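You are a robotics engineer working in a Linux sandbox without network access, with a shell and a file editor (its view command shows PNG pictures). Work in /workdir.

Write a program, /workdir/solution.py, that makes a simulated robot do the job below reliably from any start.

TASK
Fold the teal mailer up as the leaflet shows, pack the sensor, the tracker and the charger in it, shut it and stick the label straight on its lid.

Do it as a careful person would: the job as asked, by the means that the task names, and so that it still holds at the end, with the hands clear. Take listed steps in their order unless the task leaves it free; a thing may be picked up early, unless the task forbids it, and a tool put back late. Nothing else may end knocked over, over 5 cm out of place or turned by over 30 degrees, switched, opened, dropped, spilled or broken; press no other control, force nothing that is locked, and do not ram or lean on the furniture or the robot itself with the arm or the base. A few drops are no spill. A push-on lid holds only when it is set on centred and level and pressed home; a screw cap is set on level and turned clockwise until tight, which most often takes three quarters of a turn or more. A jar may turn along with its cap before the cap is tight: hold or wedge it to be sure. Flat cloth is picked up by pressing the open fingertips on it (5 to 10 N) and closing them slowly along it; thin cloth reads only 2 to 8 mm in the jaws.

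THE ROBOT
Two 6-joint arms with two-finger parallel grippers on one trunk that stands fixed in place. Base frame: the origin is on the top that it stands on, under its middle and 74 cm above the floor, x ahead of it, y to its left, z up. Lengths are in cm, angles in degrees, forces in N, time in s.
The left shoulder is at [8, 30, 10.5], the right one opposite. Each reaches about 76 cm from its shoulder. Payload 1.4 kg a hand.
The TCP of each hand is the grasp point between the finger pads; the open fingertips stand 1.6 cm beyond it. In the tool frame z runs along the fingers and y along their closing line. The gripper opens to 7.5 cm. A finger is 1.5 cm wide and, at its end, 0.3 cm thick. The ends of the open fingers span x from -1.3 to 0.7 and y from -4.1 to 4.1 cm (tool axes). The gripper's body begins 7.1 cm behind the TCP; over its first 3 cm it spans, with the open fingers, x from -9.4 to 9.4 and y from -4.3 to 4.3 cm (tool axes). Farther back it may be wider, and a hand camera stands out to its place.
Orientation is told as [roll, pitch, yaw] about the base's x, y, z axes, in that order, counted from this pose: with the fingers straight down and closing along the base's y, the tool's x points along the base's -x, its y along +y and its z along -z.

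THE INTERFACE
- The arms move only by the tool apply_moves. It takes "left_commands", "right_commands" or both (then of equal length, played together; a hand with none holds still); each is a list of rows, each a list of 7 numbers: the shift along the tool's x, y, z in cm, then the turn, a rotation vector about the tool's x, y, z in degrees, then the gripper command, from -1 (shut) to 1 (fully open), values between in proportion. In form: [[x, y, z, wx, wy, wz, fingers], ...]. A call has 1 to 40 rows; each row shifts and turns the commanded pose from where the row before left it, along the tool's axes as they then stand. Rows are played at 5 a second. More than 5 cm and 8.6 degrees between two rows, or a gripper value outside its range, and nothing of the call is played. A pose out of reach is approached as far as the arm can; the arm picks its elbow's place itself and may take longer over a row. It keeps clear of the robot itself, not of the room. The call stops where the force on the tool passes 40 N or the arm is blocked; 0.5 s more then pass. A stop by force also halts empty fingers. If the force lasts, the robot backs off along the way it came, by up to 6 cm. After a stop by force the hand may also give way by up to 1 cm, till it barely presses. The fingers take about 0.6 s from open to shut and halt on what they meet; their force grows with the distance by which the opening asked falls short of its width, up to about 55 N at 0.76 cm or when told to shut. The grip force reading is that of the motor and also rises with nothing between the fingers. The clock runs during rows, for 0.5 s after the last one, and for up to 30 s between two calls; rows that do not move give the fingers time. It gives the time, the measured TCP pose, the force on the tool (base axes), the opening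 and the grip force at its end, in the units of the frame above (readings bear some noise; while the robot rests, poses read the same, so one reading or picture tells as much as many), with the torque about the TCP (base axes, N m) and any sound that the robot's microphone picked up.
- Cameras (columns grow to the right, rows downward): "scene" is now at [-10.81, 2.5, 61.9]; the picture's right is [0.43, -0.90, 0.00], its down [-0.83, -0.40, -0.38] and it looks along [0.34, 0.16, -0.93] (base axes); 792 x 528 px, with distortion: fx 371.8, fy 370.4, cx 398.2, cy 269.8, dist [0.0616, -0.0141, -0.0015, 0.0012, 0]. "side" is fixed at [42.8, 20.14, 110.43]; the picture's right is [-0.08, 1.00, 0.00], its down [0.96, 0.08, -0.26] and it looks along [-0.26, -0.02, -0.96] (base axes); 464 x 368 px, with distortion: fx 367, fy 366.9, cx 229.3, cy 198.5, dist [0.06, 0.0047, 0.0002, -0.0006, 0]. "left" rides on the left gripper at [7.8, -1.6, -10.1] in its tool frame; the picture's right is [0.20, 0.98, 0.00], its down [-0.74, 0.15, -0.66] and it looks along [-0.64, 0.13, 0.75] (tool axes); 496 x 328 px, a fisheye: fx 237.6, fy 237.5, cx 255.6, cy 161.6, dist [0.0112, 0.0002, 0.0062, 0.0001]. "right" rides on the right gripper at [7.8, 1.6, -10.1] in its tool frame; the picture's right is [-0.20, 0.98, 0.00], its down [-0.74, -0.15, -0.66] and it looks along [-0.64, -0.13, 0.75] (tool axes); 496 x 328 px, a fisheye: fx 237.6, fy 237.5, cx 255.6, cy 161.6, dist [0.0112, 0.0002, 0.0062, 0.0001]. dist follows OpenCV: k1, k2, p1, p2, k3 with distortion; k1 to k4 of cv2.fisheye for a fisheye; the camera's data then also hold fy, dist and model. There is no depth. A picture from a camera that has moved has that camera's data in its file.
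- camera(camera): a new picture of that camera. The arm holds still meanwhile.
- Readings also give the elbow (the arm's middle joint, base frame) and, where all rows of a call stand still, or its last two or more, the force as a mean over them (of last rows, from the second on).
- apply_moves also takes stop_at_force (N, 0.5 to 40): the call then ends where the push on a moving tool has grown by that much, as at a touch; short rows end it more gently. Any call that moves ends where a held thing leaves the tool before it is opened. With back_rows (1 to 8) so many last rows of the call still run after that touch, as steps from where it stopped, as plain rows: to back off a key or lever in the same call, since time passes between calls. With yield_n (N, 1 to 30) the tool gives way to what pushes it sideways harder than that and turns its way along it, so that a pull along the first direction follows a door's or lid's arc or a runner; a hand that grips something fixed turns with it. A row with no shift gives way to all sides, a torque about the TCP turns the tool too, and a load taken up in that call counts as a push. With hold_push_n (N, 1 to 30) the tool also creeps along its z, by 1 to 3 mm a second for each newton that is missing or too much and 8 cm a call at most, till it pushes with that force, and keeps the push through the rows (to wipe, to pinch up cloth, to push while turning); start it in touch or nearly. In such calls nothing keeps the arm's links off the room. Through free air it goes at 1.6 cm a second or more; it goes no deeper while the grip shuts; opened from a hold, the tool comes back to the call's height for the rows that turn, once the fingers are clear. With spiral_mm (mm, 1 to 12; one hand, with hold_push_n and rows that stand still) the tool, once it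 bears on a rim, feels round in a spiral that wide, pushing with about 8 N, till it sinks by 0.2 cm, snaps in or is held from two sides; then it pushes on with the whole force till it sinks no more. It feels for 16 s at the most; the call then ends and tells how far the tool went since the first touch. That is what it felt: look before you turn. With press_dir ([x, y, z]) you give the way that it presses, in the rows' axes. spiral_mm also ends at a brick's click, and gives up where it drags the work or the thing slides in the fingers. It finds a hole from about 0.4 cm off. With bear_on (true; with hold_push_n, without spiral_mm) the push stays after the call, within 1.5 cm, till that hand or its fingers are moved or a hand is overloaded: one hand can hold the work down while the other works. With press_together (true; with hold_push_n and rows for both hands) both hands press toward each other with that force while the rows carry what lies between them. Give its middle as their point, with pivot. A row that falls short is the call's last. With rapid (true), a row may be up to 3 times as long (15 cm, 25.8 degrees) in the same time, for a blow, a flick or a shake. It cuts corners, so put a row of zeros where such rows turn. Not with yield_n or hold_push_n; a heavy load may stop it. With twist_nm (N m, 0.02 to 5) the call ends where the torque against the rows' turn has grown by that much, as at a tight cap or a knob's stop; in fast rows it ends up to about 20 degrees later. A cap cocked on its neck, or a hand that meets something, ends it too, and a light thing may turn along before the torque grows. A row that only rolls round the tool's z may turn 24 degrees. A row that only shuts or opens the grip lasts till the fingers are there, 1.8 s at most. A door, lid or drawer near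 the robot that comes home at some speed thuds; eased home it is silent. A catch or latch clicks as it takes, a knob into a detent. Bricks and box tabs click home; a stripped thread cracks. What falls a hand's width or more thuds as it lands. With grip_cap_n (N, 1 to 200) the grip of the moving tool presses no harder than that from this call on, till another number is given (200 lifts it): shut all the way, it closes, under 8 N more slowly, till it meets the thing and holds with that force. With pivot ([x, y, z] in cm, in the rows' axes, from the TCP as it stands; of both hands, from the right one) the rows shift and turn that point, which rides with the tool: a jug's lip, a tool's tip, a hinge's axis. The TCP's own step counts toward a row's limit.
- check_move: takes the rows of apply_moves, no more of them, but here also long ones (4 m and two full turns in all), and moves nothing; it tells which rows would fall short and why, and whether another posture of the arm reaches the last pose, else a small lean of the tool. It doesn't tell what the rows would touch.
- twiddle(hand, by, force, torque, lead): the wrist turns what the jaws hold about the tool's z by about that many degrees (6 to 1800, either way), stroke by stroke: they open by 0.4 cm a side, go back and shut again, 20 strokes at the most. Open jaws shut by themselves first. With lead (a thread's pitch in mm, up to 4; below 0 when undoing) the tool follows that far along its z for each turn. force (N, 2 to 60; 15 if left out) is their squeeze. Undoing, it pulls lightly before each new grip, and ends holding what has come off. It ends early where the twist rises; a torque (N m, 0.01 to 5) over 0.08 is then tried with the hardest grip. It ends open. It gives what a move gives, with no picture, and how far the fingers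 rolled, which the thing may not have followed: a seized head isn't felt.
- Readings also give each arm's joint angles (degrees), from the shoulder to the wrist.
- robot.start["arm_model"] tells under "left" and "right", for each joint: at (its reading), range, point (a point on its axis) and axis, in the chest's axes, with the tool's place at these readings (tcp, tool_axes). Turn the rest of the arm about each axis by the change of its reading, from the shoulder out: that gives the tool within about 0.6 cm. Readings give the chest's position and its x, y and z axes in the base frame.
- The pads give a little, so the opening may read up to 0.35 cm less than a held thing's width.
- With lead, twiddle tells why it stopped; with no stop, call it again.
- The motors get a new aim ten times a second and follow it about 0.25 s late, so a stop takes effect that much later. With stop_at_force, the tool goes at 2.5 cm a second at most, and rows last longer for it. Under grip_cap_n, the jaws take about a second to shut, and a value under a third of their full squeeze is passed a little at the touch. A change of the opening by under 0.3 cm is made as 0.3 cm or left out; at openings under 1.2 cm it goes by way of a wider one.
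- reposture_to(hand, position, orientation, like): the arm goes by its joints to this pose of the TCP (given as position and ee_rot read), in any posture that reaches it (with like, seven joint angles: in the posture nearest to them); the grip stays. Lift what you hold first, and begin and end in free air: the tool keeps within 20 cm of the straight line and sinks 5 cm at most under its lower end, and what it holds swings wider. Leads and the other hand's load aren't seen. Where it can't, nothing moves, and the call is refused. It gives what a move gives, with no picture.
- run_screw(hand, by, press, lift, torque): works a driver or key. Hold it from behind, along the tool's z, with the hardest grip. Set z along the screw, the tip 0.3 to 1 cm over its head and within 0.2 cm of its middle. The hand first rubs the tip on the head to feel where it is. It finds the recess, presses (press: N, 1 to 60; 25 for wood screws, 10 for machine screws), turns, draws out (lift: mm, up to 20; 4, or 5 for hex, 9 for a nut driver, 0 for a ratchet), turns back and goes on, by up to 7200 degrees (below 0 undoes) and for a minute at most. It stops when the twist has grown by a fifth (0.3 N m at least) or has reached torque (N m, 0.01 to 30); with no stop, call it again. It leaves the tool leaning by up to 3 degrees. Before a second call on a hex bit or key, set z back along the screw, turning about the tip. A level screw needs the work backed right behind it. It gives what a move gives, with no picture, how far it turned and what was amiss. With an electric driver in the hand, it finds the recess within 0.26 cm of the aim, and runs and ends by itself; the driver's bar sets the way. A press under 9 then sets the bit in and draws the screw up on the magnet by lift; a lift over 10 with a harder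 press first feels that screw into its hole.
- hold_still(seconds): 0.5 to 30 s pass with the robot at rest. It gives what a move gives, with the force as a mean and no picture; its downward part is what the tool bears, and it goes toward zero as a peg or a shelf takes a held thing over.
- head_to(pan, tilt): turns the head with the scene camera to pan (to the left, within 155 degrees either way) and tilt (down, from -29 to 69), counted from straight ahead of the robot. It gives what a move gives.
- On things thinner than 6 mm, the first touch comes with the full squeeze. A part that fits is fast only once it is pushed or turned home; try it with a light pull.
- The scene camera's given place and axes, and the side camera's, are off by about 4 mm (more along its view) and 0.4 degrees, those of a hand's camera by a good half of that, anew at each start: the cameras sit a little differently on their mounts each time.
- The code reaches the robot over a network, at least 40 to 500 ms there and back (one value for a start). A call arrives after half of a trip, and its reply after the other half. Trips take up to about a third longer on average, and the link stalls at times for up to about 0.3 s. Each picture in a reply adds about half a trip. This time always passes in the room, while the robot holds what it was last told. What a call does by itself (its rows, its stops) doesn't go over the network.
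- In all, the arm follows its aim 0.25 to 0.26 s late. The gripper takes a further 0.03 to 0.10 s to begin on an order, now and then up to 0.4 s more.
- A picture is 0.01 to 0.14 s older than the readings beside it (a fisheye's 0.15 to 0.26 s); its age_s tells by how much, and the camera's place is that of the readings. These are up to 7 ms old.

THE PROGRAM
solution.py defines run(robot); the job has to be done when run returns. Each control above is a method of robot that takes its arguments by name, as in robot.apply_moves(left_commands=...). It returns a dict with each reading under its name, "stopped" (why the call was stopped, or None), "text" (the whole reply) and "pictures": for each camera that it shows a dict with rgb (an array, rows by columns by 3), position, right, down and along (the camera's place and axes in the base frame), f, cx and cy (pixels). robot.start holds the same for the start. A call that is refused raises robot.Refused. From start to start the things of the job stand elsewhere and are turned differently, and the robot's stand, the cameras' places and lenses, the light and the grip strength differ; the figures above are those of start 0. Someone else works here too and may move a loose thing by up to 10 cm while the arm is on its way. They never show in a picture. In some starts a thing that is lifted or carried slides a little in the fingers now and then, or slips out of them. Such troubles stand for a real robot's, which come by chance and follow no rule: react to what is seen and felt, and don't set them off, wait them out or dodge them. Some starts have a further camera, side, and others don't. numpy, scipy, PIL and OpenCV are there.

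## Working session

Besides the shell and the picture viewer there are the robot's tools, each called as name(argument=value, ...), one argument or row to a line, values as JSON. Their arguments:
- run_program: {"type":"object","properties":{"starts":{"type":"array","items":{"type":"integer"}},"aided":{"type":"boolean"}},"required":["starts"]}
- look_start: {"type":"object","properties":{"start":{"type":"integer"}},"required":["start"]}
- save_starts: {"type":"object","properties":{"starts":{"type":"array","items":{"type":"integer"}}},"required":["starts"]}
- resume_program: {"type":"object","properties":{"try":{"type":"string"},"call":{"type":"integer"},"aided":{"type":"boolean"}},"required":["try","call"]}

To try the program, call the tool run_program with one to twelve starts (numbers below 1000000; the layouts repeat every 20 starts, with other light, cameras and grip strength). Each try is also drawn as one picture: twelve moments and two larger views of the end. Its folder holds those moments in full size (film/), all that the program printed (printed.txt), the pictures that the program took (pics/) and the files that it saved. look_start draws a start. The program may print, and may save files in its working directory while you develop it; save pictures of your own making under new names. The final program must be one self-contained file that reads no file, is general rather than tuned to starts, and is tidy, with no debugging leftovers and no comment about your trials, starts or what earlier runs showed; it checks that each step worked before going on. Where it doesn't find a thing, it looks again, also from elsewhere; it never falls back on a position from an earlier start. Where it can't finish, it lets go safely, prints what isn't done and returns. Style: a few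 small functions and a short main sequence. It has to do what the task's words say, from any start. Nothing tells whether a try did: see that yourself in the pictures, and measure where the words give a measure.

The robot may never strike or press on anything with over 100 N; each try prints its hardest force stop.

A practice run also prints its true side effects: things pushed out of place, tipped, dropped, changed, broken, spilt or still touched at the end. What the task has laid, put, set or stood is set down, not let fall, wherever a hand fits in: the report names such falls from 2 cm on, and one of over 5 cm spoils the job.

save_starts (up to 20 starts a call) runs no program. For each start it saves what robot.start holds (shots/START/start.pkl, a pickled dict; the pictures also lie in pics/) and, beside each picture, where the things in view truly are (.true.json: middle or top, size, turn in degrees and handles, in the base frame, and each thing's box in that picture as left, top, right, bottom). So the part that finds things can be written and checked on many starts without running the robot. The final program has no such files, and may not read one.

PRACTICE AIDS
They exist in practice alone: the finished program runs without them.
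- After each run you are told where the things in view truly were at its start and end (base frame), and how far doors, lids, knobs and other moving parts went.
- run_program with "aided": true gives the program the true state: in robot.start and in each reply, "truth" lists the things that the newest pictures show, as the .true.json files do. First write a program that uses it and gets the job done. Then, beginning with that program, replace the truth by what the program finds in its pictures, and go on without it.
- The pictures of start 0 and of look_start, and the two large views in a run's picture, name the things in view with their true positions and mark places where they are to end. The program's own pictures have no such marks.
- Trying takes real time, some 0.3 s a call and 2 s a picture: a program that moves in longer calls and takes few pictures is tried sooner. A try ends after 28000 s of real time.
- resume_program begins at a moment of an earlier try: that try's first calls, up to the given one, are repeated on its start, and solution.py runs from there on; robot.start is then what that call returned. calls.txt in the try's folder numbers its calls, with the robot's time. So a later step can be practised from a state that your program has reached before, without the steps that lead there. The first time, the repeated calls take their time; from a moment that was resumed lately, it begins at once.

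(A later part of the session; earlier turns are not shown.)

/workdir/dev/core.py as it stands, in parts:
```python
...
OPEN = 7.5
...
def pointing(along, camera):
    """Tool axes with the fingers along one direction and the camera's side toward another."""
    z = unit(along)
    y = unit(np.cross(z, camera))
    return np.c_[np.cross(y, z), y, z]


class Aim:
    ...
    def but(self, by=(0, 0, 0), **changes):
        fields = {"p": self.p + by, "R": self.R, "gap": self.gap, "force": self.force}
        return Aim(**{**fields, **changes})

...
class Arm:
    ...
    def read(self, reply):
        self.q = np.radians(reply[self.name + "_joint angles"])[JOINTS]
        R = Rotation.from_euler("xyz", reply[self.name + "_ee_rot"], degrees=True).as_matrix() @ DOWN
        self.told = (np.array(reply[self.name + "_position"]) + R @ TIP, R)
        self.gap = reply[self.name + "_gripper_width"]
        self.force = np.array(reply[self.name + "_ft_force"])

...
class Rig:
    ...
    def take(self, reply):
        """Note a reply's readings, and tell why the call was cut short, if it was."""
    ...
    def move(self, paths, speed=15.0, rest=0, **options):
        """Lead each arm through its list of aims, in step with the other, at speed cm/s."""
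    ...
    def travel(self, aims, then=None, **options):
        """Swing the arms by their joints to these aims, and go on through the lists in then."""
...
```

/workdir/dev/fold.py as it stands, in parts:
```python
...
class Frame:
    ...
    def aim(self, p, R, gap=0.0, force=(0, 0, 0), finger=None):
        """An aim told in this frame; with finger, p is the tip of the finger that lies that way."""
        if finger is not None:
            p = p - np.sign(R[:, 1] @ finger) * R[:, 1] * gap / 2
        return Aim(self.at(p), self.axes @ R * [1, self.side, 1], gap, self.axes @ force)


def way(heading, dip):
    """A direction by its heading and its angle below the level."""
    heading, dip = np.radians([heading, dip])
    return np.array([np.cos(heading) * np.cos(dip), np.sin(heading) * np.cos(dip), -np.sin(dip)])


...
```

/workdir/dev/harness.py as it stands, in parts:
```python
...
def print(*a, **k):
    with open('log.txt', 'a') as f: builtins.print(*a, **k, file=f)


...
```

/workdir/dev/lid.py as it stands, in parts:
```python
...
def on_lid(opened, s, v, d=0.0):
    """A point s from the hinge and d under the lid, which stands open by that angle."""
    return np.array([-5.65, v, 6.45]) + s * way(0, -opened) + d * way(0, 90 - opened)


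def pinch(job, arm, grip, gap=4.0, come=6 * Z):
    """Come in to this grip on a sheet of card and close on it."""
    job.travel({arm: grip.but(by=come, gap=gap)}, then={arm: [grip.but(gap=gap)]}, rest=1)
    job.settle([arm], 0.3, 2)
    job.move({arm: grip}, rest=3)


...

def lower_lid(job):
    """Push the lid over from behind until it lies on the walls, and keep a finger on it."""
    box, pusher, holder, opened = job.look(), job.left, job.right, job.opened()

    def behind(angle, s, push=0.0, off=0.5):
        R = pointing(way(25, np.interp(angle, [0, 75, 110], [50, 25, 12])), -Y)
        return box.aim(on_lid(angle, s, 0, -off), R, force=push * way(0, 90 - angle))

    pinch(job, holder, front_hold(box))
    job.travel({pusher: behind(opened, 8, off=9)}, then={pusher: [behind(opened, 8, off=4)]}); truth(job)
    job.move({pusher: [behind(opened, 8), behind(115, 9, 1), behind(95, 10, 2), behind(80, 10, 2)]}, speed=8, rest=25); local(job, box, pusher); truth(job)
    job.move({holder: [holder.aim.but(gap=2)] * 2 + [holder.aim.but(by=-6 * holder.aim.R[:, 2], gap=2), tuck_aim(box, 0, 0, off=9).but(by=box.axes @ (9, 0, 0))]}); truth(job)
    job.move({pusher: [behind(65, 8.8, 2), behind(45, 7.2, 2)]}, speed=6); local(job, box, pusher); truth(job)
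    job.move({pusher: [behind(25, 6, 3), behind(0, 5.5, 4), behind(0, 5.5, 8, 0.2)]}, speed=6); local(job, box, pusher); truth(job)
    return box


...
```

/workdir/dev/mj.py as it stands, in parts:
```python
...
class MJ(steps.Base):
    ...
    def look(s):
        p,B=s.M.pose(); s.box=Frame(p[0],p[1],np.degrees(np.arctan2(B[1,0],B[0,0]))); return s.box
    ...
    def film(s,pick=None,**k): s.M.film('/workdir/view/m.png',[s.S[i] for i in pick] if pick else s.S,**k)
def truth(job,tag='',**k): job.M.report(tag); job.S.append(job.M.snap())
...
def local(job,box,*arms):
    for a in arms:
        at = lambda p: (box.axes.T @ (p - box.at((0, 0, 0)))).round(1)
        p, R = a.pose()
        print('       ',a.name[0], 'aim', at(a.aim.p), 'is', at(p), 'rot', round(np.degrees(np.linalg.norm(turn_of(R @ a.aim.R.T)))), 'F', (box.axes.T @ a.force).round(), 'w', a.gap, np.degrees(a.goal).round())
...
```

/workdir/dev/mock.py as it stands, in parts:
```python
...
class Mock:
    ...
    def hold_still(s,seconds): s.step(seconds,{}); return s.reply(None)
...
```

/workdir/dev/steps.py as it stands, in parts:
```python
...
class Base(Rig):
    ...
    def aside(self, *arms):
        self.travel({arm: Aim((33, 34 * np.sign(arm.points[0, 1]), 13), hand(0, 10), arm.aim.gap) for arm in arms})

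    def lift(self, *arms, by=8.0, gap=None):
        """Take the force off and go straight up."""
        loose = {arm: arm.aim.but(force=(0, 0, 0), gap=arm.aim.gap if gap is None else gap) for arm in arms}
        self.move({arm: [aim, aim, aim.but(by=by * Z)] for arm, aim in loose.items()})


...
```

```bash
cd /workdir; ls runs/036_start5 | head -30; ls runs/036_start5/pics | tail -12; ls view | head -50; cat dev/see.py; tail -30 runs/036_start5/log.txt
```

```text
calls.txt
ck_10.mark
ck_10.pkl
ck_11.mark
ck_11.pkl
ck_12.mark
ck_12.pkl
ck_13.mark
ck_13.pkl
ck_14.mark
ck_14.pkl
ck_15.mark
ck_15.pkl
ck_7.mark
ck_7.pkl
ck_8.mark
ck_8.pkl
ck_9.mark
ck_9.pkl
film
film.png
log.pkl
log.txt
pics
printed.txt
solution.py
459_side.json
459_side.png
461_side.json
461_side.png
464_side.json
464_side.png
466_side.json
466_side.png
470_side.json
470_side.png
472_side.json
472_side.png
a.png
b1.png
leaf.png
m.png
m1.png
m2.png
plans.png
from core import *

HALF_OUTLINE = [(11.93, 0), (11.93, 9.48), (11.75, 9.6), (11.7, 12.2), (10.25, 14.6), (5.65, 14.6), (5.65, 16.12),
                (5.35, 16.3), (5.05, 23.0), (-5.05, 23.0), (-5.35, 16.3), (-5.65, 16.12), (-5.65, 14.6),
                (-10.25, 14.6), (-11.7, 12.2), (-11.75, 9.6), (-11.95, 8.9), (-12.3, 9.6), (-13.0, 11.0),
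                (-14.6, 12.6), (-16.9, 14.1), (-20.4, 14.1), (-22.2, 8.8), (-23.0, 8.65), (-23.0, 8.3),
                (-26.6, 8.3), (-27.6, 8.0), (-28.35, 7.3), (-28.65, 6.3), (-28.65, 0)]


class View:
    """A picture with its lens and its place; axes holds right, down and along as columns."""

    def __init__(self, picture):
        self.rgb = picture["rgb"]
        self.place = np.array(picture["position"], float)
        self.axes = np.array([picture["right"], picture["down"], picture["along"]], float).T
        self.K = np.array([[picture["f"], 0, picture["cx"]], [0, picture["fy"], picture["cy"]], [0, 0, 1]])
        self.dist, self.fisheye = np.array(picture["dist"], float), picture["model"] == "fisheye"

    def project(self, points):
        x, y, z = np.moveaxis((np.asarray(points, float) - self.place) @ self.axes, -1, 0)
        k = self.dist
        if self.fisheye:
            r = np.hypot(x, y) + 1e-9
            t = np.minimum(np.arctan2(r, z), 1.7)
            scale = t * (1 + k[0] * t ** 2 + k[1] * t ** 4 + k[2] * t ** 6 + k[3] * t ** 8) / r
            u, v = x * scale, y * scale
        else:
            x, y = x / np.maximum(z, 1e-3), y / np.maximum(z, 1e-3)
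            r = np.minimum(x * x + y * y, 2.5)
            scale = 1 + k[0] * r + k[1] * r ** 2 + k[4] * r ** 3
            u = x * scale + 2 * k[2] * x * y + k[3] * (r + 2 * x * x)
            v = y * scale + k[2] * (r + 2 * y * y) + 2 * k[3] * x * y
        return np.stack([self.K[0, 0] * u + self.K[0, 2], self.K[1, 1] * v + self.K[1, 2]], -1)

    def rays(self, pixels):
        """Directions in the camera's own axes."""
        undo = cv2.fisheye.undistortPoints if self.fisheye else cv2.undistortPoints
        flat = undo(np.asarray(pixels, float).reshape(-1, 1, 2), self.K, self.dist).reshape(-1, 2)
        rays = np.c_[flat, np.ones(len(flat))]
        return rays / np.linalg.norm(rays, axis=1, keepdims=True)

    def plan(self, xs, ys, z):
        """The picture as seen from above on the level z, with x down the rows."""
        grid = np.stack([*np.meshgrid(xs, ys, indexing="ij"), np.full((len(xs), len(ys)), z)], -1)
        at = self.project(grid).astype(np.float32)
        return cv2.remap(self.rgb, at[..., 0], at[..., 1], cv2.INTER_CUBIC)


def tealness(rgb):
    r, g, b = np.moveaxis(cv2.GaussianBlur(rgb.astype(np.float32), (0, 0), 0.7), -1, 0)
    return np.minimum(g, b + 0.15 * g) - r


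def card_border(view):
    """Pixels where the teal card ends against something that is not the dark robot."""
    teal, level = tealness(view.rgb), view.rgb.max(2).astype(np.float32)
    sure = cv2.morphologyEx(((teal > 0.25 * level) & (teal > 14)).astype(np.uint8), cv2.MORPH_OPEN, np.ones((3, 3)))
    count, labels, stats, _ = cv2.connectedComponentsWithStats(sure)
    big = np.isin(labels, 1 + np.nonzero(stats[1:, 4] > 0.2 * stats[1:, 4].max(initial=1))[0]).astype(np.uint8)
    contours = cv2.findContours(big, cv2.RETR_EXTERNAL, cv2.CHAIN_APPROX_NONE)[0]
    pixels = np.vstack([np.zeros((0, 2))] + [c[::3, 0] for c in contours])
    slope = np.gradient(cv2.GaussianBlur(big.astype(np.float32), (0, 0), 2))
    out = -np.stack([map_coordinates(s, pixels.T[::-1], order=1) for s in slope[::-1]], -1)
    out /= np.linalg.norm(out, axis=1, keepdims=True) + 1e-9
    offsets = np.arange(-4, 6.01, 0.5)
    line = (pixels[:, None] + offsets[:, None] * out[:, None]).T[::-1]
    profile, light = (map_coordinates(image, line, order=1, cval=np.nan).T for image in (teal, level))
    inner, outer = profile[:, :2].mean(1), profile[:, -3:].mean(1)
    share = np.clip((profile - outer[:, None]) / (inner - outer + 1e-9)[:, None], 0, 1)
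    good = (outer < 0.3 * inner) & (light[:, -3:].mean(1) > 0.55 * light[:, :2].mean(1))
    return (pixels + out * (offsets[0] - 0.25 + 0.5 * share.sum(1))[:, None])[good]


def outline_field():
    """Signed distance to the flat blank's outline, 20 cells a centimetre, from u = -40 and v = 0."""
    inside = np.zeros((1300, 700), np.uint8)
    corners = (np.array(HALF_OUTLINE)[:, ::-1] + [0, 40]) * 20
    cv2.fillPoly(inside, [np.round(corners * 16).astype(np.int32)], 1, shift=4)
    out, within = (cv2.distanceTransform(mask, cv2.DIST_L2, 0) for mask in (1 - inside, inside))
    return cv2.GaussianBlur((out - within + inside - 0.5).astype(float) / 20, (0, 0), 1)


OUTLINE = outline_field()


def off_outline(place, axes, rays, pose):
    """By what angle each ray misses the outline of the flat blank that lies at pose (x, y, yaw)."""
    rays = rays @ axes.T
    reach = (0.25 - place[2]) / np.minimum(rays[:, 2], -0.05)
    u, v, _ = ((place + rays * reach[:, None] - [pose[0], pose[1], 0]) @ turn(Z, pose[2])).T
    miss = map_coordinates(OUTLINE, [(u + 40) * 20, np.abs(v) * 20], order=1, mode="nearest")
    return miss / reach * np.sqrt(np.maximum(-rays[:, 2], 0.05))


def find_flat(view):
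    """Pose of the flat blank by search over the table."""
    rays = view.rays(card_border(view))
    down = rays @ view.axes.T
    spots = view.place + down * (-view.place[2] / down[:, 2:])
    rays = rays[spots[:, 0] > -12]
    if len(rays) < 60:
        return None
    middle = np.median(spots[spots[:, 0] > -12], 0)
    fits = [least_squares(lambda pose: off_outline(view.place, view.axes, rays, pose) * 60,
                          [*(middle + turn(Z, yaw) @ [4, 0, 0])[:2], yaw], loss="cauchy", f_scale=0.7, x_scale=[1, 1, 3])
            for yaw in range(-75, 76, 15)]
    best = min(fits, key=lambda fit: fit.cost)
    return best.x if np.mean(np.abs(best.fun) < 0.5) > 0.5 else None


def robust_fit(misses, first, spread, widths, trust=0.2):
    """Gauss-Newton steps that heed only misses of about each width, and keep near the first guess."""
    x = np.array(first, float)
    for width in widths:
        miss = misses(x)
        slopes = np.stack([(misses(x + step) - miss) * 500 for step in np.diag(spread) / 500], 1)
        weights = trust / min(width, 2 * widths[-1]) ** 2 / (1 + (miss / width) ** 2) ** 2
        normal = slopes.T @ (slopes * weights[:, None]) + np.eye(len(x))
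        x -= spread * np.linalg.solve(normal, slopes.T @ (weights * miss) + (x - first) / spread)
    return x


def shifted(place, axes, error):
    return place + axes @ error[:3], axes @ spin(np.radians(error[3:]))


def adjust(arm, errors):
    """Take on an arm's errors: joint zeros, camera mount and what is left of its base's shift."""
    arm.zero, arm.mount = np.radians(errors[:6]), errors[6:12]
    (p0, R0, _), (p, R, _) = arm.forward(arm.home), arm.forward(arm.home + arm.zero)
    arm.base = errors[12:] + (p0 - R0 @ TIP) - (p - R @ TIP)


def hand_camera(arm, view, q):
    """Where a hand's camera truly was when the joints read q."""
    (p0, R0, _), (p, R, _) = arm.forward(q), arm.forward(q + arm.zero + arm.sag(q))
    return shifted(p + arm.base + R @ R0.T @ (view.place - p0), R @ R0.T @ view.axes, arm.mount)


def calibrate(arms, scene, shots, pose):
    """Fit the errors of both arms and of the scene camera to pictures of the flat blank."""
    rays = [view.rays(card_border(view)) for view in [scene] + [view for _, view, _ in shots]]
    spread = np.r_[[9.0] * 3, [0.35] * 6, ([0.3] * 3 + [3.0] * 3 + [0.2] * 6 + [0.2] * 3) * 2]

    def misses(x):
        for arm, errors in zip(arms, x[9:].reshape(2, -1)):
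            adjust(arm, errors)
        cameras = [shifted(scene.place, scene.axes, x[3:9])] + [hand_camera(*shot) for shot in shots]
        return np.concatenate([off_outline(*camera, r, x[:3]) for camera, r in zip(cameras, rays)])

    x = robust_fit(misses, np.r_[pose, np.zeros(36)], spread, np.geomspace(0.07, 0.003, 24))
    return x, misses(x)


def find_edge(view):
    """How far ahead the grey table ends above the brown floor."""
    xs = np.arange(28, 41, 0.05)
    plan = view.plan(xs, np.arange(-30, 22, 0.4), 0)
    r, _, b = np.moveaxis(cv2.GaussianBlur(plan.astype(np.float32), (1, 0), 0, sigmaY=3), -1, 0)
    fall = -np.gradient(b, axis=0) * (tealness(plan).max(0) < 14) * (r[-30:].mean(0) > 1.3 * b[-30:].mean(0))
    return float(np.median(xs[fall.argmax(0)][fall.max(0) > 0.6 * fall.max()]))
== 13 across call 348 t 636.3 cpu 0
  T 350  box [25.2, 0.1, 0.2] -91 tilt 0 lid -45 +wing 91 -wing 91
356 646.9 sensor r aim [ 21.3 -32.    0.5] err [ 0.   0.  -0.1] [ 0.  0. -0.] F [ 1. -1.  4.] w 4.42
362 657.3 down r aim [30.4  0.4  0.8] err [-0.  -0.2  0.5] [ 0. -0.  0.] F [-1.  0.  9.] w 4.42
  T 367  box [25.2, 0.1, 0.2] -91 tilt 0 lid -45 +wing 91 -wing 91
{'sensor': (array([-0.2,  5. ,  1.2]), -91.0, 0), 'tracker': (array([34.8,  4.8,  0.9]), -1.0, 0), 'charger': (array([28. ,  5.1,  0.9]), 0.0, 0)}
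372 673.0 charger r aim [ 29.8 -28.    0.5] err [ 0.1 -0.1  0. ] [-0. -0. -1.] F [-0. -1.  4.] w 4.28
377 684.1 down r aim [20.   0.6  0.8] err [ 0.1 -0.1  0.8] [-0. -0. -1.] F [ 1. -0. 11.] w 4.28
  T 382  box [25.2, 0.1, 0.2] -90 tilt 0 lid -45 +wing 91 -wing 91
{'sensor': (array([-0.1,  5. ,  1.2]), -91.0, 0), 'tracker': (array([34.9,  4.2,  0.9]), -1.0, 0), 'charger': (array([-0.2, -5.3,  1.2]), 88.0, 0)}
388 699.1 tracker r aim [ 29.4 -34.8   0.5] err [ 0.   0.1 -0. ] [ 0.  0. -0.] F [ 1. -2.  5.] w 3.88
393 708.2 down r aim [25.2  0.5  0.8] err [-0.1 -0.   0.4] [ 0.  0. -1.] F [ 0. -1.  9.] w 3.88
  T 398  box [25.2, 0.1, 0.2] -90 tilt 0 lid -45 +wing 91 -wing 91
{'sensor': (array([-0.2,  5. ,  1.2]), -91.0, 0), 'tracker': (array([-0.2, -0.1,  1.2]), 88.0, 0), 'charger': (array([-0.2, -5.5,  1.2]), 87.0, 0)}
== 14 pack call 399 t 716.3 cpu 1
  T 401  box [25.2, 0.1, 0.2] -90 tilt 0 lid -45 +wing 91 -wing 91
     ! 402 720.9 right hand out of reach, a: row 19 (row 19: the arm would meet the robot's body; short by 0.5 cm a
  T 408  box [25.2, 0.1, 0.2] -90 tilt 0 lid -45 -wing 91 +wing 91
  T 410 held box [25.1, 0.1, 0.3] -90 tilt 1 lid -18 -wing 91 +wing 91
  T 413 free 105 0.5 box [25.1, 0.1, 0.2] -90 tilt 0 lid -35 -wing 91 +wing 91
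  T 415 held box [25.1, 0.2, 0.3] -90 tilt 1 lid -17 -wing 91 +wing 91
  T 418 free 105 3 box [25.1, 0.2, 0.2] -90 tilt 0 lid -32 -wing 91 +wing 91
  T 420 held box [25.1, 0.2, 0.3] -90 tilt 1 lid -17 -wing 91 +wing 91
  T 423 free 105 8 box [25.0, 0.2, 0.2] -90 tilt 0 lid -32 -wing 91 +wing 91
  T 425 held box [25.0, 0.2, 0.4] -90 tilt 1 -wing 91 +wing 91
  T 428 free 88 8 box [25.0, 0.2, 0.2] -90 tilt 1 lid -14 -wing 91 +wing 91
  T 430 later box [25.0, 0.2, 0.3] -90 tilt 1 lid -14 -wing 91 +wing 91
     ! 431 769.7 right hand out of reach, a: row 3 (row 3: the arm would meet the robot's body; short by 1.3 cm and
     ! 432 770.4 right hand out of reach, a: row 1 (row 1: the arm would meet the robot's body; short by 2.4 cm and
== 15 creep call 434 t 775.8 cpu 1
```

View /workdir/view/leaf.png

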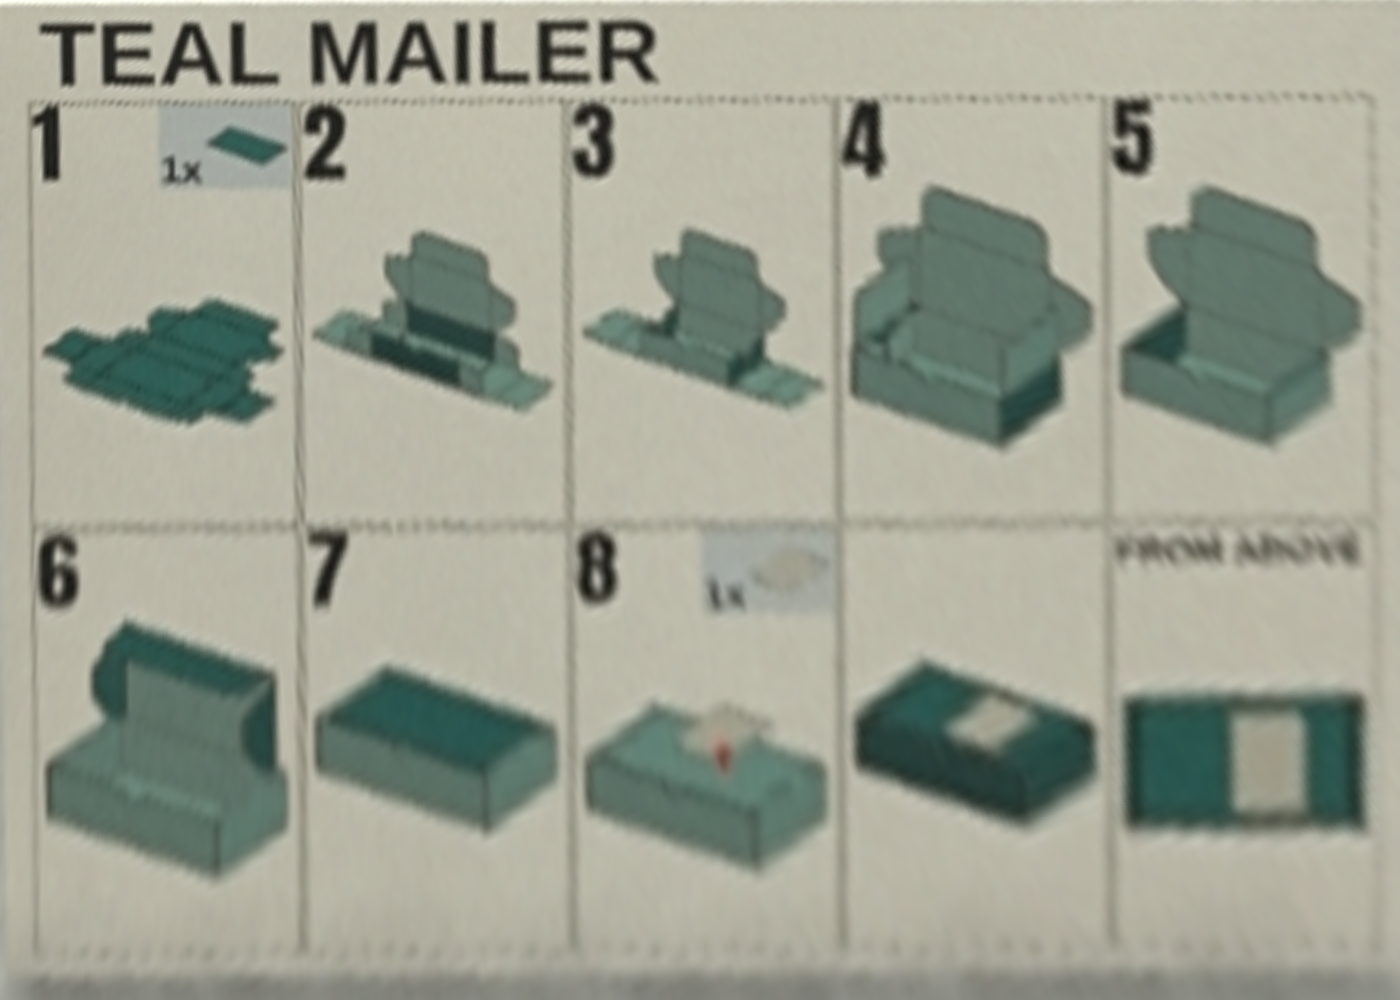

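View /workdir/runs/036_start5/film.png

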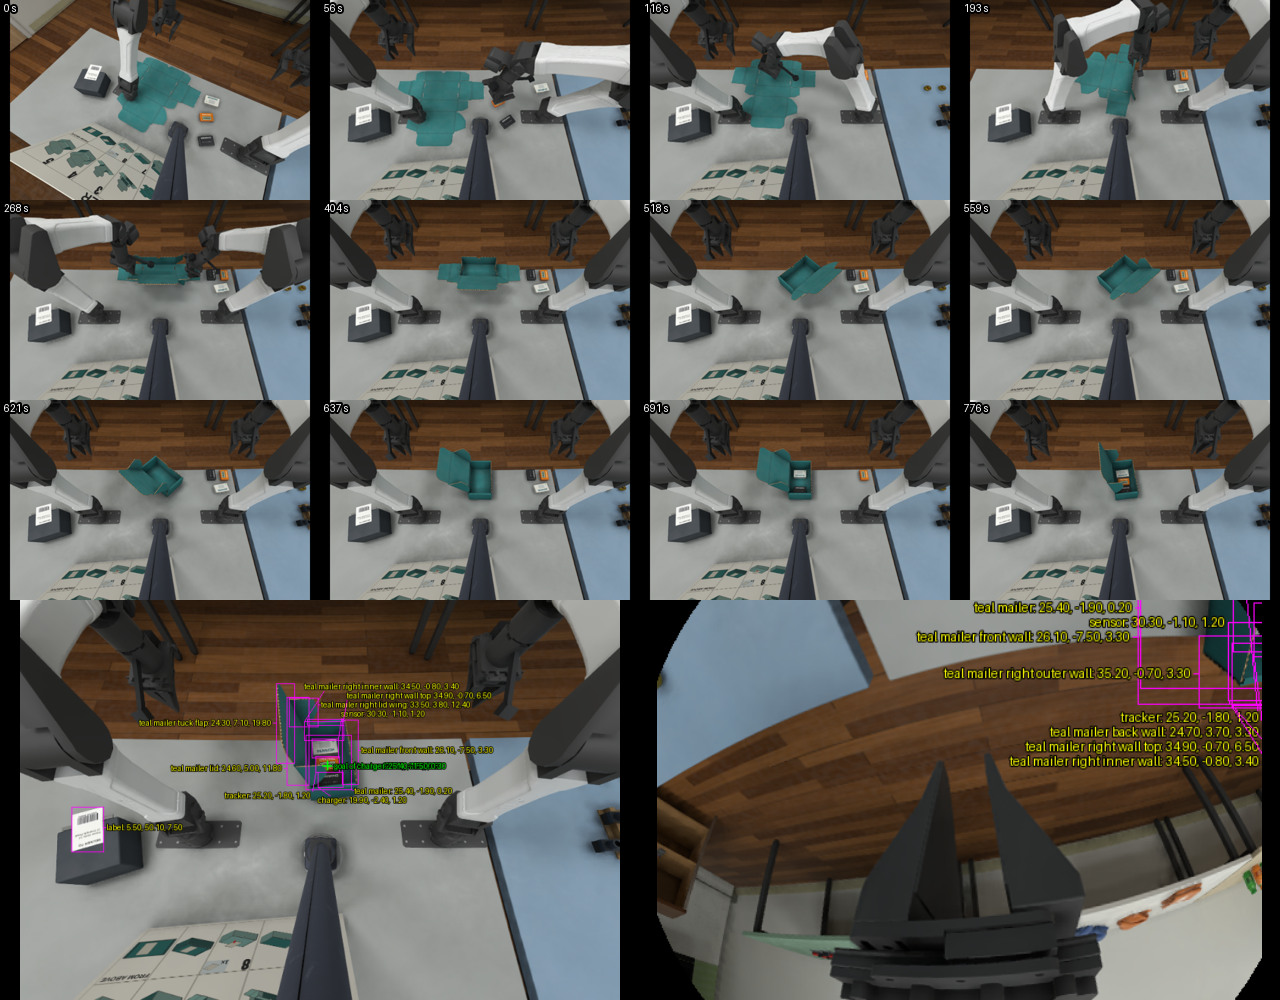

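```bash
cd /workdir/dev; python3 - <<'E'
s=open('lid.py').read()
s=s[:s.index('def lower_lid')]
s+='''def fold_tuck(job):
    """Turn the tuck flap well past square and hold it there."""
    box, arm, opened = job.look(), job.right, job.opened()

    def tuck(fold):
        out = way(0, fold - opened)
        return box.aim(on_lid(opened, 11.05, 3) + 3.6 * out, pointing(Y - out, -Y))

    pinch(job, arm, tuck(0), 5, box.axes @ (5 * way(0, -opened))); local(job, box, arm); truth(job)
    for folds in ((20, 40, 60), (80, 100), (120, 135)):
        job.move({arm: [tuck(fold) for fold in folds]}, speed=8); local(job, box, arm); truth(job)
    job.take(job.robot.hold_still(seconds=11)); truth(job)
    job.move({arm: [tuck(fold) for fold in (118, 100, 80)]}, speed=8); truth(job)
    loose = tuck(80).but(gap=2.5)
    job.move({arm: [loose, loose, loose.but(by=box.axes @ (5 * way(0, 80 - opened)))]}); truth(job)
    job.aside(arm); truth(job)


def lid_press(box, opened, push=0.0, down=0.0, off=0.2):
    """Both open fingertips on the lid's outside, one by its hinge and one far out."""
    R = pointing(way(0, max(90 - opened, 15)) + 0.45 * Y, -Y)
    return box.aim(on_lid(opened, 8.3, 0, -off), R, OPEN, push * way(0, 90 - opened) - down * Z, finger=way(0, -opened))


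def tuck_press(box, opened, fold, push=0.0, r=3.8, off=0.3):
    out, face = way(0, fold - opened), way(0, fold - opened - 90)
    return box.aim(on_lid(opened, 11.05, 0) + r * out + off * face, pointing(way(180, 15), -Y), force=-push * face)


def shut(job):
    """Roll the lid down with one hand while the other keeps the tuck flap bent in behind the front wall."""
    box, pusher, guide, opened = job.look(), job.left, job.right, job.opened()
    hold = box.aim((4.7, -4, 6.6), pointing(way(180, 20), -Y))
    job.travel({guide: hold.but(by=5 * Z), pusher: lid_press(box, opened, off=6)}, then={guide: [hold.but(by=1.5 * Z)], pusher: [lid_press(box, opened, off=3)]})
    job.move({guide: [hold, hold.but(force=-10 * Z)]}, speed=8); local(job, box, guide, pusher); truth(job)
    for knots in ([(opened,), (115, 2), (95, 3)], [(75, 3), (62, 3, 3)], [(50, 3, 7)]):
        job.move({pusher: [lid_press(box, *knot) for knot in knots]}, speed=8); local(job, box, pusher); truth(job)
    job.move({guide: [hold, hold.but(by=box.axes @ (0, 0, 0.8)), hold.but(by=box.axes @ (6, 0, 1)), tuck_press(box, 44, 80, off=3)]}, speed=10); truth(job)
    job.move({pusher: lid_press(box, 44, 3, 9)}, speed=6); local(job, box, pusher); truth(job)
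    drift = job.guide(guide, [tuck_press(box, 44, 85, 1), tuck_press(box, 44, 100, 3), tuck_press(box, 44, 116, 5)], 5); local(job, box, guide, pusher); truth(job)
    for opened, fold, r in ((36, 116, 3.6), (29, 112, 3.2), (22, 104, 2.8)):
        job.move({pusher: lid_press(box, opened, 3, 9), guide: tuck_press(box, opened, fold, 5, r).but(by=drift)}, speed=4); local(job, box, guide, pusher); truth(job)
    job.move({guide: [guide.aim.but(force=(0, 0, 0)), tuck_press(box, 22, 100, r=2, off=5)]}); truth(job)
    job.move({pusher: [lid_press(box, 10, 4, 7), lid_press(box, 0, 5, 7), lid_press(box, -4, 8, 8)]}, speed=5, rest=2); local(job, box, pusher); truth(job)
    job.take(job.robot.hold_still(seconds=11)); truth(job)
    job.lift(pusher); truth(job)
    job.aside(pusher, guide); truth(job)
'''
open('lid.py','w').write(s)
E
cat > t16.py <<'E'
from mj import *
j=MJ(27,-2,-90,angles={'wing':91,'tuck':81},most={'wing':152,'tuck':135})
try:
    lid.shut(j)
except Stuck as e: print(e)
print(len(j.S))
j.film(pick=list(range(0,len(j.S)))[:20],views=((0,10),),centre=(26,0,10),scale=6,size=(300,220))
E
cat mt.py; time python3 t16.py
```

```text
from mock import *
from fold import *
np.set_printoptions(precision=2,suppress=True,linewidth=200)
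class T:
    def __init__(s,*a,**k):
        s.M=Mock(*a,**k); s.rig=Rig(s.M); s.S=[]
    def box(s,side=1):
        p,B=s.M.pose(); return Frame(p[0],p[1],np.degrees(np.arctan2(B[1,0],B[0,0])),side)
    def go(s,paths,tag='',snap=True,**k):
        s.rig.move(paths,**k); s.M.report(tag)
        for a in paths:
            p,R,_=a.forward(a.goal); e=np.linalg.norm(p-a.aim.p); r=np.degrees(np.linalg.norm(turn_of(R@a.aim.R.T)))
            if e>.1 or r>1: print('      IK',a.name,round(e,1),round(r),np.degrees(a.goal).round())
        if snap: s.S.append(s.M.snap())
    def film(s,pick=None,**k): s.M.film('/workdir/view/m.png',[s.S[i] for i in pick] if pick else s.S,**k)
        r aim [ 4.7 -4.   6.6] is [ 4.8 -4.2  6.3] rot 1 F [ 6.  1. 17.] w -0.41 [ 16.  -4. 154.  -7.  26.  40.]
        l aim [-14.7   0.    6.4] is [-14.7   0.    6.4] rot 0 F [-6. 10. -7.] w 7.5 [ -1.  -8. 171. -42.  27.  55.]
  8.4  box 27.0 -2.0 0.2 rpy 0 0 -90 | lid -46 tuck 81 wing+ 91 wing- 91 | L.finger/table:19 R.finger/front:15
        l aim [-7.5  0.  11.1] is [-7.5 -0.1 11. ] rot 0 F [-10.  -9.   3.] w 7.49 [ 21. -19. 166. -38.  48.  71.]
 10.2  box 27.0 -2.0 0.4 rpy 0 2 -90 | lid -9 tuck 81 wing+ 91 wing- 91 | R.finger/front:11 L.finger/lid:3
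        l aim [-3.7  0.  10.6] is [-4.  -0.2  9.9] rot 2 F [-4.  2. -3.] w 7.5 [ 35. -20. 154. -15.  65.  65.]
 12.0  box 26.9 -2.1 0.2 rpy 0 0 -90 | lid 26 tuck 81 wing+ 91 wing- 91 | L.finger/lid:9 R.finger/front:30
        l aim [-2.9 -0.  10.1] is [-4.  -0.9  7.6] rot 6 F [-8. -5.  3.] w 7.5 [ 41. -18. 144.   2.  75.  60.]
 13.4  box 26.8 -2.3 0.2 rpy 0 0 -89 | lid 45 tuck 81 wing+ 91 wing- 91 | L.finger/lid:8 R.finger/front:22
 16.4  box 26.7 -2.4 0.2 rpy 0 -0 -89 | lid 45 tuck 81 wing+ 91 wing- 91 | L.finger/lid:8 R.finger/front:18
        l aim [-2.5  0.   9.8] is [-3.8 -1.   7.1] rot 6 F [-8. -4.  3.] w 7.52 [ 44. -16. 138.  10.  80.  58.]
 17.4  box 26.7 -2.4 0.2 rpy 0 0 -89 | lid 54 tuck 81 wing+ 91 wing- 91 | L.finger/lid:8
        r aim [ 3.7 -0.  10.9] is [ 4.1 -0.  10.4] rot 2 F [19.  2.  8.] w -0.38 [ 15.  -1. 144.  -7.  21.  46.]
        l aim [-2.5  0.   9.8] is [-4.3 -1.1  6.7] rot 7 F [-7. -3.  5.] w 7.5 [ 44. -16. 138.  10.  80.  58.]
 20.6  box 26.7 -2.4 0.4 rpy 0 -2 -89 | lid 63 tuck 127 wing+ 91 wing- 91 | L.finger/lid:13 R.finger/tuck:12
        r aim [ 3.9 -0.   9.9] is [4.3 0.  9.3] rot 2 F [11.  1.  7.] w -0.37 [ 14.   1. 145.  -9.  21.  45.]
        l aim [-2.1 -0.   9.3] is [-4.6 -1.1  6.7] rot 8 F [-15.  -5.   6.] w 7.49 [ 48. -12. 131.  18.  87.  57.]
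 21.6  box 26.7 -2.4 0.7 rpy 0 -5 -89 | lid 72 tuck 124 wing+ 91 wing- 91 | L.finger/lid:12 R.finger/tuck:11
        r aim [ 4.3 -0.   9.1] is [4.8 0.1 8.2] rot 2 F [8. 0. 4.] w -0.37 [ 13.   2. 146.  -9.  20.  43.]
        l aim [-1.8 -0.   8.8] is [-4.3 -1.   6.7] rot 7 F [-14.  -4.   7.] w 7.49 [ 51.  -8. 125.  26.  92.  56.]
 22.6  box 26.7 -2.3 0.4 rpy 0 -2 -88 | lid 76 tuck 122 wing+ 91 wing- 91 | L.finger/lid:13 R.finger/tuck:11
        r aim [ 4.9 -0.   8.3] is [5.3 0.1 7.1] rot 2 F [6. 1. 3.] w -0.37 [ 12.   4. 146.  -8.  19.  40.]
        l aim [-1.5 -0.   8.3] is [-3.9 -0.9  6.7] rot 6 F [-14.  -4.   6.] w 7.49 [ 54.  -3. 118.  33.  97.  56.]
 23.6  box 26.7 -2.0 0.2 rpy 0 -0 -88 | lid 78 tuck 114 wing+ 91 wing- 91 | L.finger/lid:38 R.finger/tuck:22
 24.8  box 26.6 -2.1 0.2 rpy 0 -0 -88 | lid 84 tuck 96 wing+ 91 wing- 91 | L.finger/lid:11 R.finger/tuck:8
        l aim [-1.1 -0.   6.3] is [-1.8 -0.8  6.7] rot 2 F [-10.  -3.  16.] w 7.47 [ 62.  19.  93.  59. 113.  59.]
 26.8  box 26.6 -2.8 0.2 rpy 0 0 -88 | lid 91 tuck 89 wing+ 91 wing- 91 | L.finger/lid:101
 37.8  box 26.8 -3.9 0.2 rpy 0 0 -87 | lid 92 tuck 88 wing+ 91 wing- 91 | L.finger/lid:58 L.finger/back:20
 39.6  box 26.8 -3.9 0.2 rpy -0 -0 -87 | lid 72 tuck 103 wing+ 91 wing- 91 | L.finger/back:4 L.finger/lid:17
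 43.2  box 26.8 -3.9 0.2 rpy -0 0 -87 | lid 72 tuck 103 wing+ 91 wing- 91 |
15
real	0m4.168s
user	0m3.983s
sys	0m0.152s
```

```bash
cd /workdir/dev; python3 - <<'E'
s=open('lid.py').read()
s=s[:s.index('def lid_press')]
s+='''def lid_press(box, opened, push=0.0, back=0.0, s=5.7, gap=OPEN):
    """One open finger on the lid's outside, the other behind the back wall."""
    dip = np.degrees(np.arcsin(np.clip((5.7 * np.cos(np.radians(opened)) + 0.45) / OPEN, 0.35, 1)))
    R = pointing(way(0, dip) + 0.45 * Y, -Y)
    return box.aim(on_lid(opened, s, 0, -0.3), R, gap, push * way(0, 90 - opened) + back * X, finger=Z)


def tuck_press(box, opened, fold, push=0.0, r=3.8, off=0.3):
    out, face = way(0, fold - opened), way(0, fold - opened - 90)
    return box.aim(on_lid(opened, 11.05, 0) + r * out + off * face, pointing(way(180, 18), -Y), force=-push * face)


def shut(job):
    """Roll the lid down with one hand while the other keeps the tuck flap bent in behind the front wall."""
    box, pusher, guide, opened = job.look(), job.left, job.right, job.opened()
    hold, behind = box.aim((4.7, -4, 6.6), pointing(way(180, 20), -Y)), lid_press(box, opened, s=8, gap=3)
    job.travel({guide: hold.but(by=5 * Z), pusher: behind.but(by=box.axes @ (-5, 0, 0))}, then={guide: [hold.but(by=1.5 * Z)]})
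    job.move({guide: [hold, hold.but(force=-10 * Z)]}, speed=8); local(job, box, guide, pusher); truth(job)
    for knots in ([(opened, 0, 0, 8, 3), (115, 2, 0, 7.5, 3), (95, 3, 0, 7, 4)], [(75, 3, 0, 6.3, 6), (60, 4)], [(48, 4)]):
        job.move({pusher: [lid_press(box, *knot) for knot in knots]}, speed=8); local(job, box, pusher); truth(job)
    job.move({guide: [hold, hold.but(by=box.axes @ (0, 0, 0.8)), hold.but(by=box.axes @ (6, 0, 1)), tuck_press(box, 46, 80, off=3)]}, speed=10); truth(job)
    for opened, fold, r, push in ((46, 85, 3.8, 1), (45, 103, 3.8, 4), (44, 120, 3.8, 5), (36, 120, 3.7, 5), (28, 118, 3.4, 5), (20, 112, 2.8, 5)):
        job.move({pusher: lid_press(box, opened, 4, 0.5 * push), guide: tuck_press(box, opened, fold, push, r)}, speed=4); local(job, box, guide, pusher); truth(job)
    job.move({guide: [guide.aim.but(force=(0, 0, 0)), tuck_press(box, 20, 100, r=2, off=5)], pusher: lid_press(box, 18, 4)}); truth(job)
    job.move({pusher: [lid_press(box, 8, 6), lid_press(box, 0, 8)]}, speed=5, rest=2); local(job, box, pusher); truth(job)
    job.move({pusher: [lid_press(box, 0, 14)]}, speed=5, rest=2); local(job, box, pusher); truth(job)
    job.take(job.robot.hold_still(seconds=11)); truth(job)
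    job.lift(pusher); truth(job)
    job.aside(pusher, guide); truth(job)
'''
open('lid.py','w').write(s)
E
python3 t16.py
```

```text
        r aim [ 4.7 -4.   6.6] is [ 4.8 -4.2  6.3] rot 1 F [ 6.  2. 16.] w -0.41 [ 16.  -4. 154.  -7.  26.  40.]
        l aim [-17.2  -0.   10.4] is [-17.2  -0.   10.4] rot 0 F [-12.   8.   1.] w 3.0 [ -8. -26. 158.   6.  26.  37.]
  7.2  box 27.0 -2.0 0.2 rpy 0 0 -90 | lid -46 tuck 81 wing+ 91 wing- 91 | R.finger/front:12
        l aim [-7.3 -0.  11.5] is [-7.  -0.  12.4] rot 2 F [-11.  -9.   2.] w 4.0 [ 23. -25. 161. -22.  52.  66.]
  9.4  box 27.0 -2.0 0.6 rpy 0 5 -90 | lid -12 tuck 81 wing+ 91 wing- 91 | R.finger/front:16 L.finger/lid:3
        l aim [-4.7  0.   8.2] is [-4.   0.2 10. ] rot 4 F [-10.  -7.   4.] w 7.51 [ 32. -16. 160. -27.  61.  65.]
 10.8  box 27.0 -2.0 1.0 rpy 0 9 -90 | lid 13 tuck 81 wing+ 91 wing- 91 | L.finger/lid:7 R.finger/front:13
        l aim [-4.2  0.   7.8] is [-3.4  0.2  9.3] rot 3 F [-3.  3. -4.] w 7.51 [ 36. -18. 153. -12.  69.  60.]
 11.8  box 27.0 -2.0 0.9 rpy 0 8 -90 | lid 28 tuck 81 wing+ 91 wing- 91 | L.finger/lid:4 R.finger/front:10
 14.8  box 27.0 -7.8 0.2 rpy 0 -0 -87 | lid -15 tuck 81 wing+ 91 wing- 91 | L.finger/lid:6 R.finger/front:8
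        r aim [ 5.2 -0.  12.2] is [ 5.2  0.  12. ] rot 1 F [7. 2. 7.] w -0.38 [ 12.  -4. 138.  13.  22.  35.]
        l aim [-4.1  0.   7.7] is [-4.1 -0.8  7.5] rot 1 F [-7. -6. -1.] w 7.5 [ 37. -18. 152. -10.  70.  60.]
 16.2  box 27.0 -7.8 0.2 rpy -0 -0 -87 | lid -15 tuck 81 wing+ 91 wing- 91 |
        r aim [ 4.4  0.  11.2] is [ 4.3 -0.  10.6] rot 1 F [7. 2. 7.] w -0.38 [ 14.  -3. 141.   6.  23.  39.]
        l aim [-4.1 -0.   7.7] is [-3.8 -0.8  7.6] rot 2 F [-8. -6. -1.] w 7.5 [ 37. -18. 152.  -9.  70.  60.]
 17.2  box 27.0 -7.8 0.2 rpy -0 -0 -87 | lid -14 tuck 81 wing+ 91 wing- 91 | L.finger/lid:0
        r aim [ 3.5  0.  10.5] is [ 3.2 -0.1 10.4] rot 1 F [7. 2. 7.] w -0.38 [ 16.  -2. 142.  -0.  24.  43.]
        l aim [-4.  -0.   7.6] is [-3.6 -0.8  7.5] rot 2 F [-8. -6. -1.] w 7.5 [ 38. -17. 151.  -8.  71.  59.]
 18.2  box 27.0 -7.8 0.2 rpy -0 -0 -87 | lid -12 tuck 81 wing+ 91 wing- 91 | L.finger/lid:1
        r aim [4.  0.  9.3] is [ 3.6 -0.1  9.4] rot 1 F [-0.  0.  7.] w -0.38 [ 15.   0. 143.  -2.  23.  41.]
        l aim [-3.7  0.   7.3] is [-3.4 -0.8  6.9] rot 2 F [-9. -6. -1.] w 7.5 [ 40. -16. 147.  -1.  76.  58.]
 19.2  box 27.0 -7.8 0.2 rpy 0 0 -87 | lid -10 tuck 81 wing+ 91 wing- 91 | L.finger/lid:2
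        r aim [4.4 0.  8.2] is [ 4.  -0.2  8.6] rot 1 F [-0.  1.  7.] w -0.38 [ 14.   2. 144.  -3.  23.  39.]
        l aim [-3.5 -0.   6.8] is [-3.3 -0.9  6.2] rot 2 F [-9. -5. -1.] w 7.5 [ 43. -15. 144.   4.  80.  57.]
 20.2  box 27.0 -8.1 0.2 rpy 0 0 -86 | lid -11 tuck 81 wing+ 91 wing- 91 | L.finger/lid:2
        r aim [ 4.9 -0.   7.4] is [ 4.6 -0.2  7.8] rot 1 F [-3.  0.  6.] w -0.38 [ 13.   4. 144.  -3.  22.  36.]
        l aim [-3.3 -0.   6.3] is [-3.3 -0.9  5.5] rot 2 F [-9. -5. -1.] w 7.5 [ 44. -13. 141.   7.  83.  56.]
 21.2  box 27.0 -8.2 0.2 rpy -0 0 -86 | lid -13 tuck 81 wing+ 91 wing- 91 | L.finger/lid:2
 22.4  box 27.0 -8.2 0.2 rpy -0 0 -86 | lid -15 tuck 81 wing+ 91 wing- 91 | L.finger/lid:1
        l aim [-3.  -0.   4.6] is [-5.4 -1.7  1.9] rot 8 F [-4.  1. 12.] w 7.48 [ 47.  -9. 139.   8.  87.  56.]
 23.8  box 27.0 -8.2 0.2 rpy -0 0 -86 | lid -15 tuck 81 wing+ 91 wing- 91 | L.finger/table:16
        l aim [-3.  -0.   4.6] is [-5.4 -1.7  1.9] rot 8 F [-3.  1. 18.] w 7.45 [ 47.  -9. 139.   8.  87.  56.]
 25.0  box 27.0 -8.2 0.2 rpy -0 0 -86 | lid -15 tuck 81 wing+ 91 wing- 91 | L.finger/table:20
 36.0  box 27.0 -8.2 0.2 rpy -0 -0 -86 | lid -15 tuck 81 wing+ 91 wing- 91 | L.finger/table:19
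 38.0  box 27.1 -8.2 0.4 rpy 0 3 -86 | lid -8 tuck 81 wing+ 91 wing- 91 | L.finger/table:18 L.finger/lid:3
 41.6  box 27.1 -8.2 0.2 rpy -0 -0 -87 | lid -15 tuck 81 wing+ 91 wing- 91 | L.finger/lid:2
17
```

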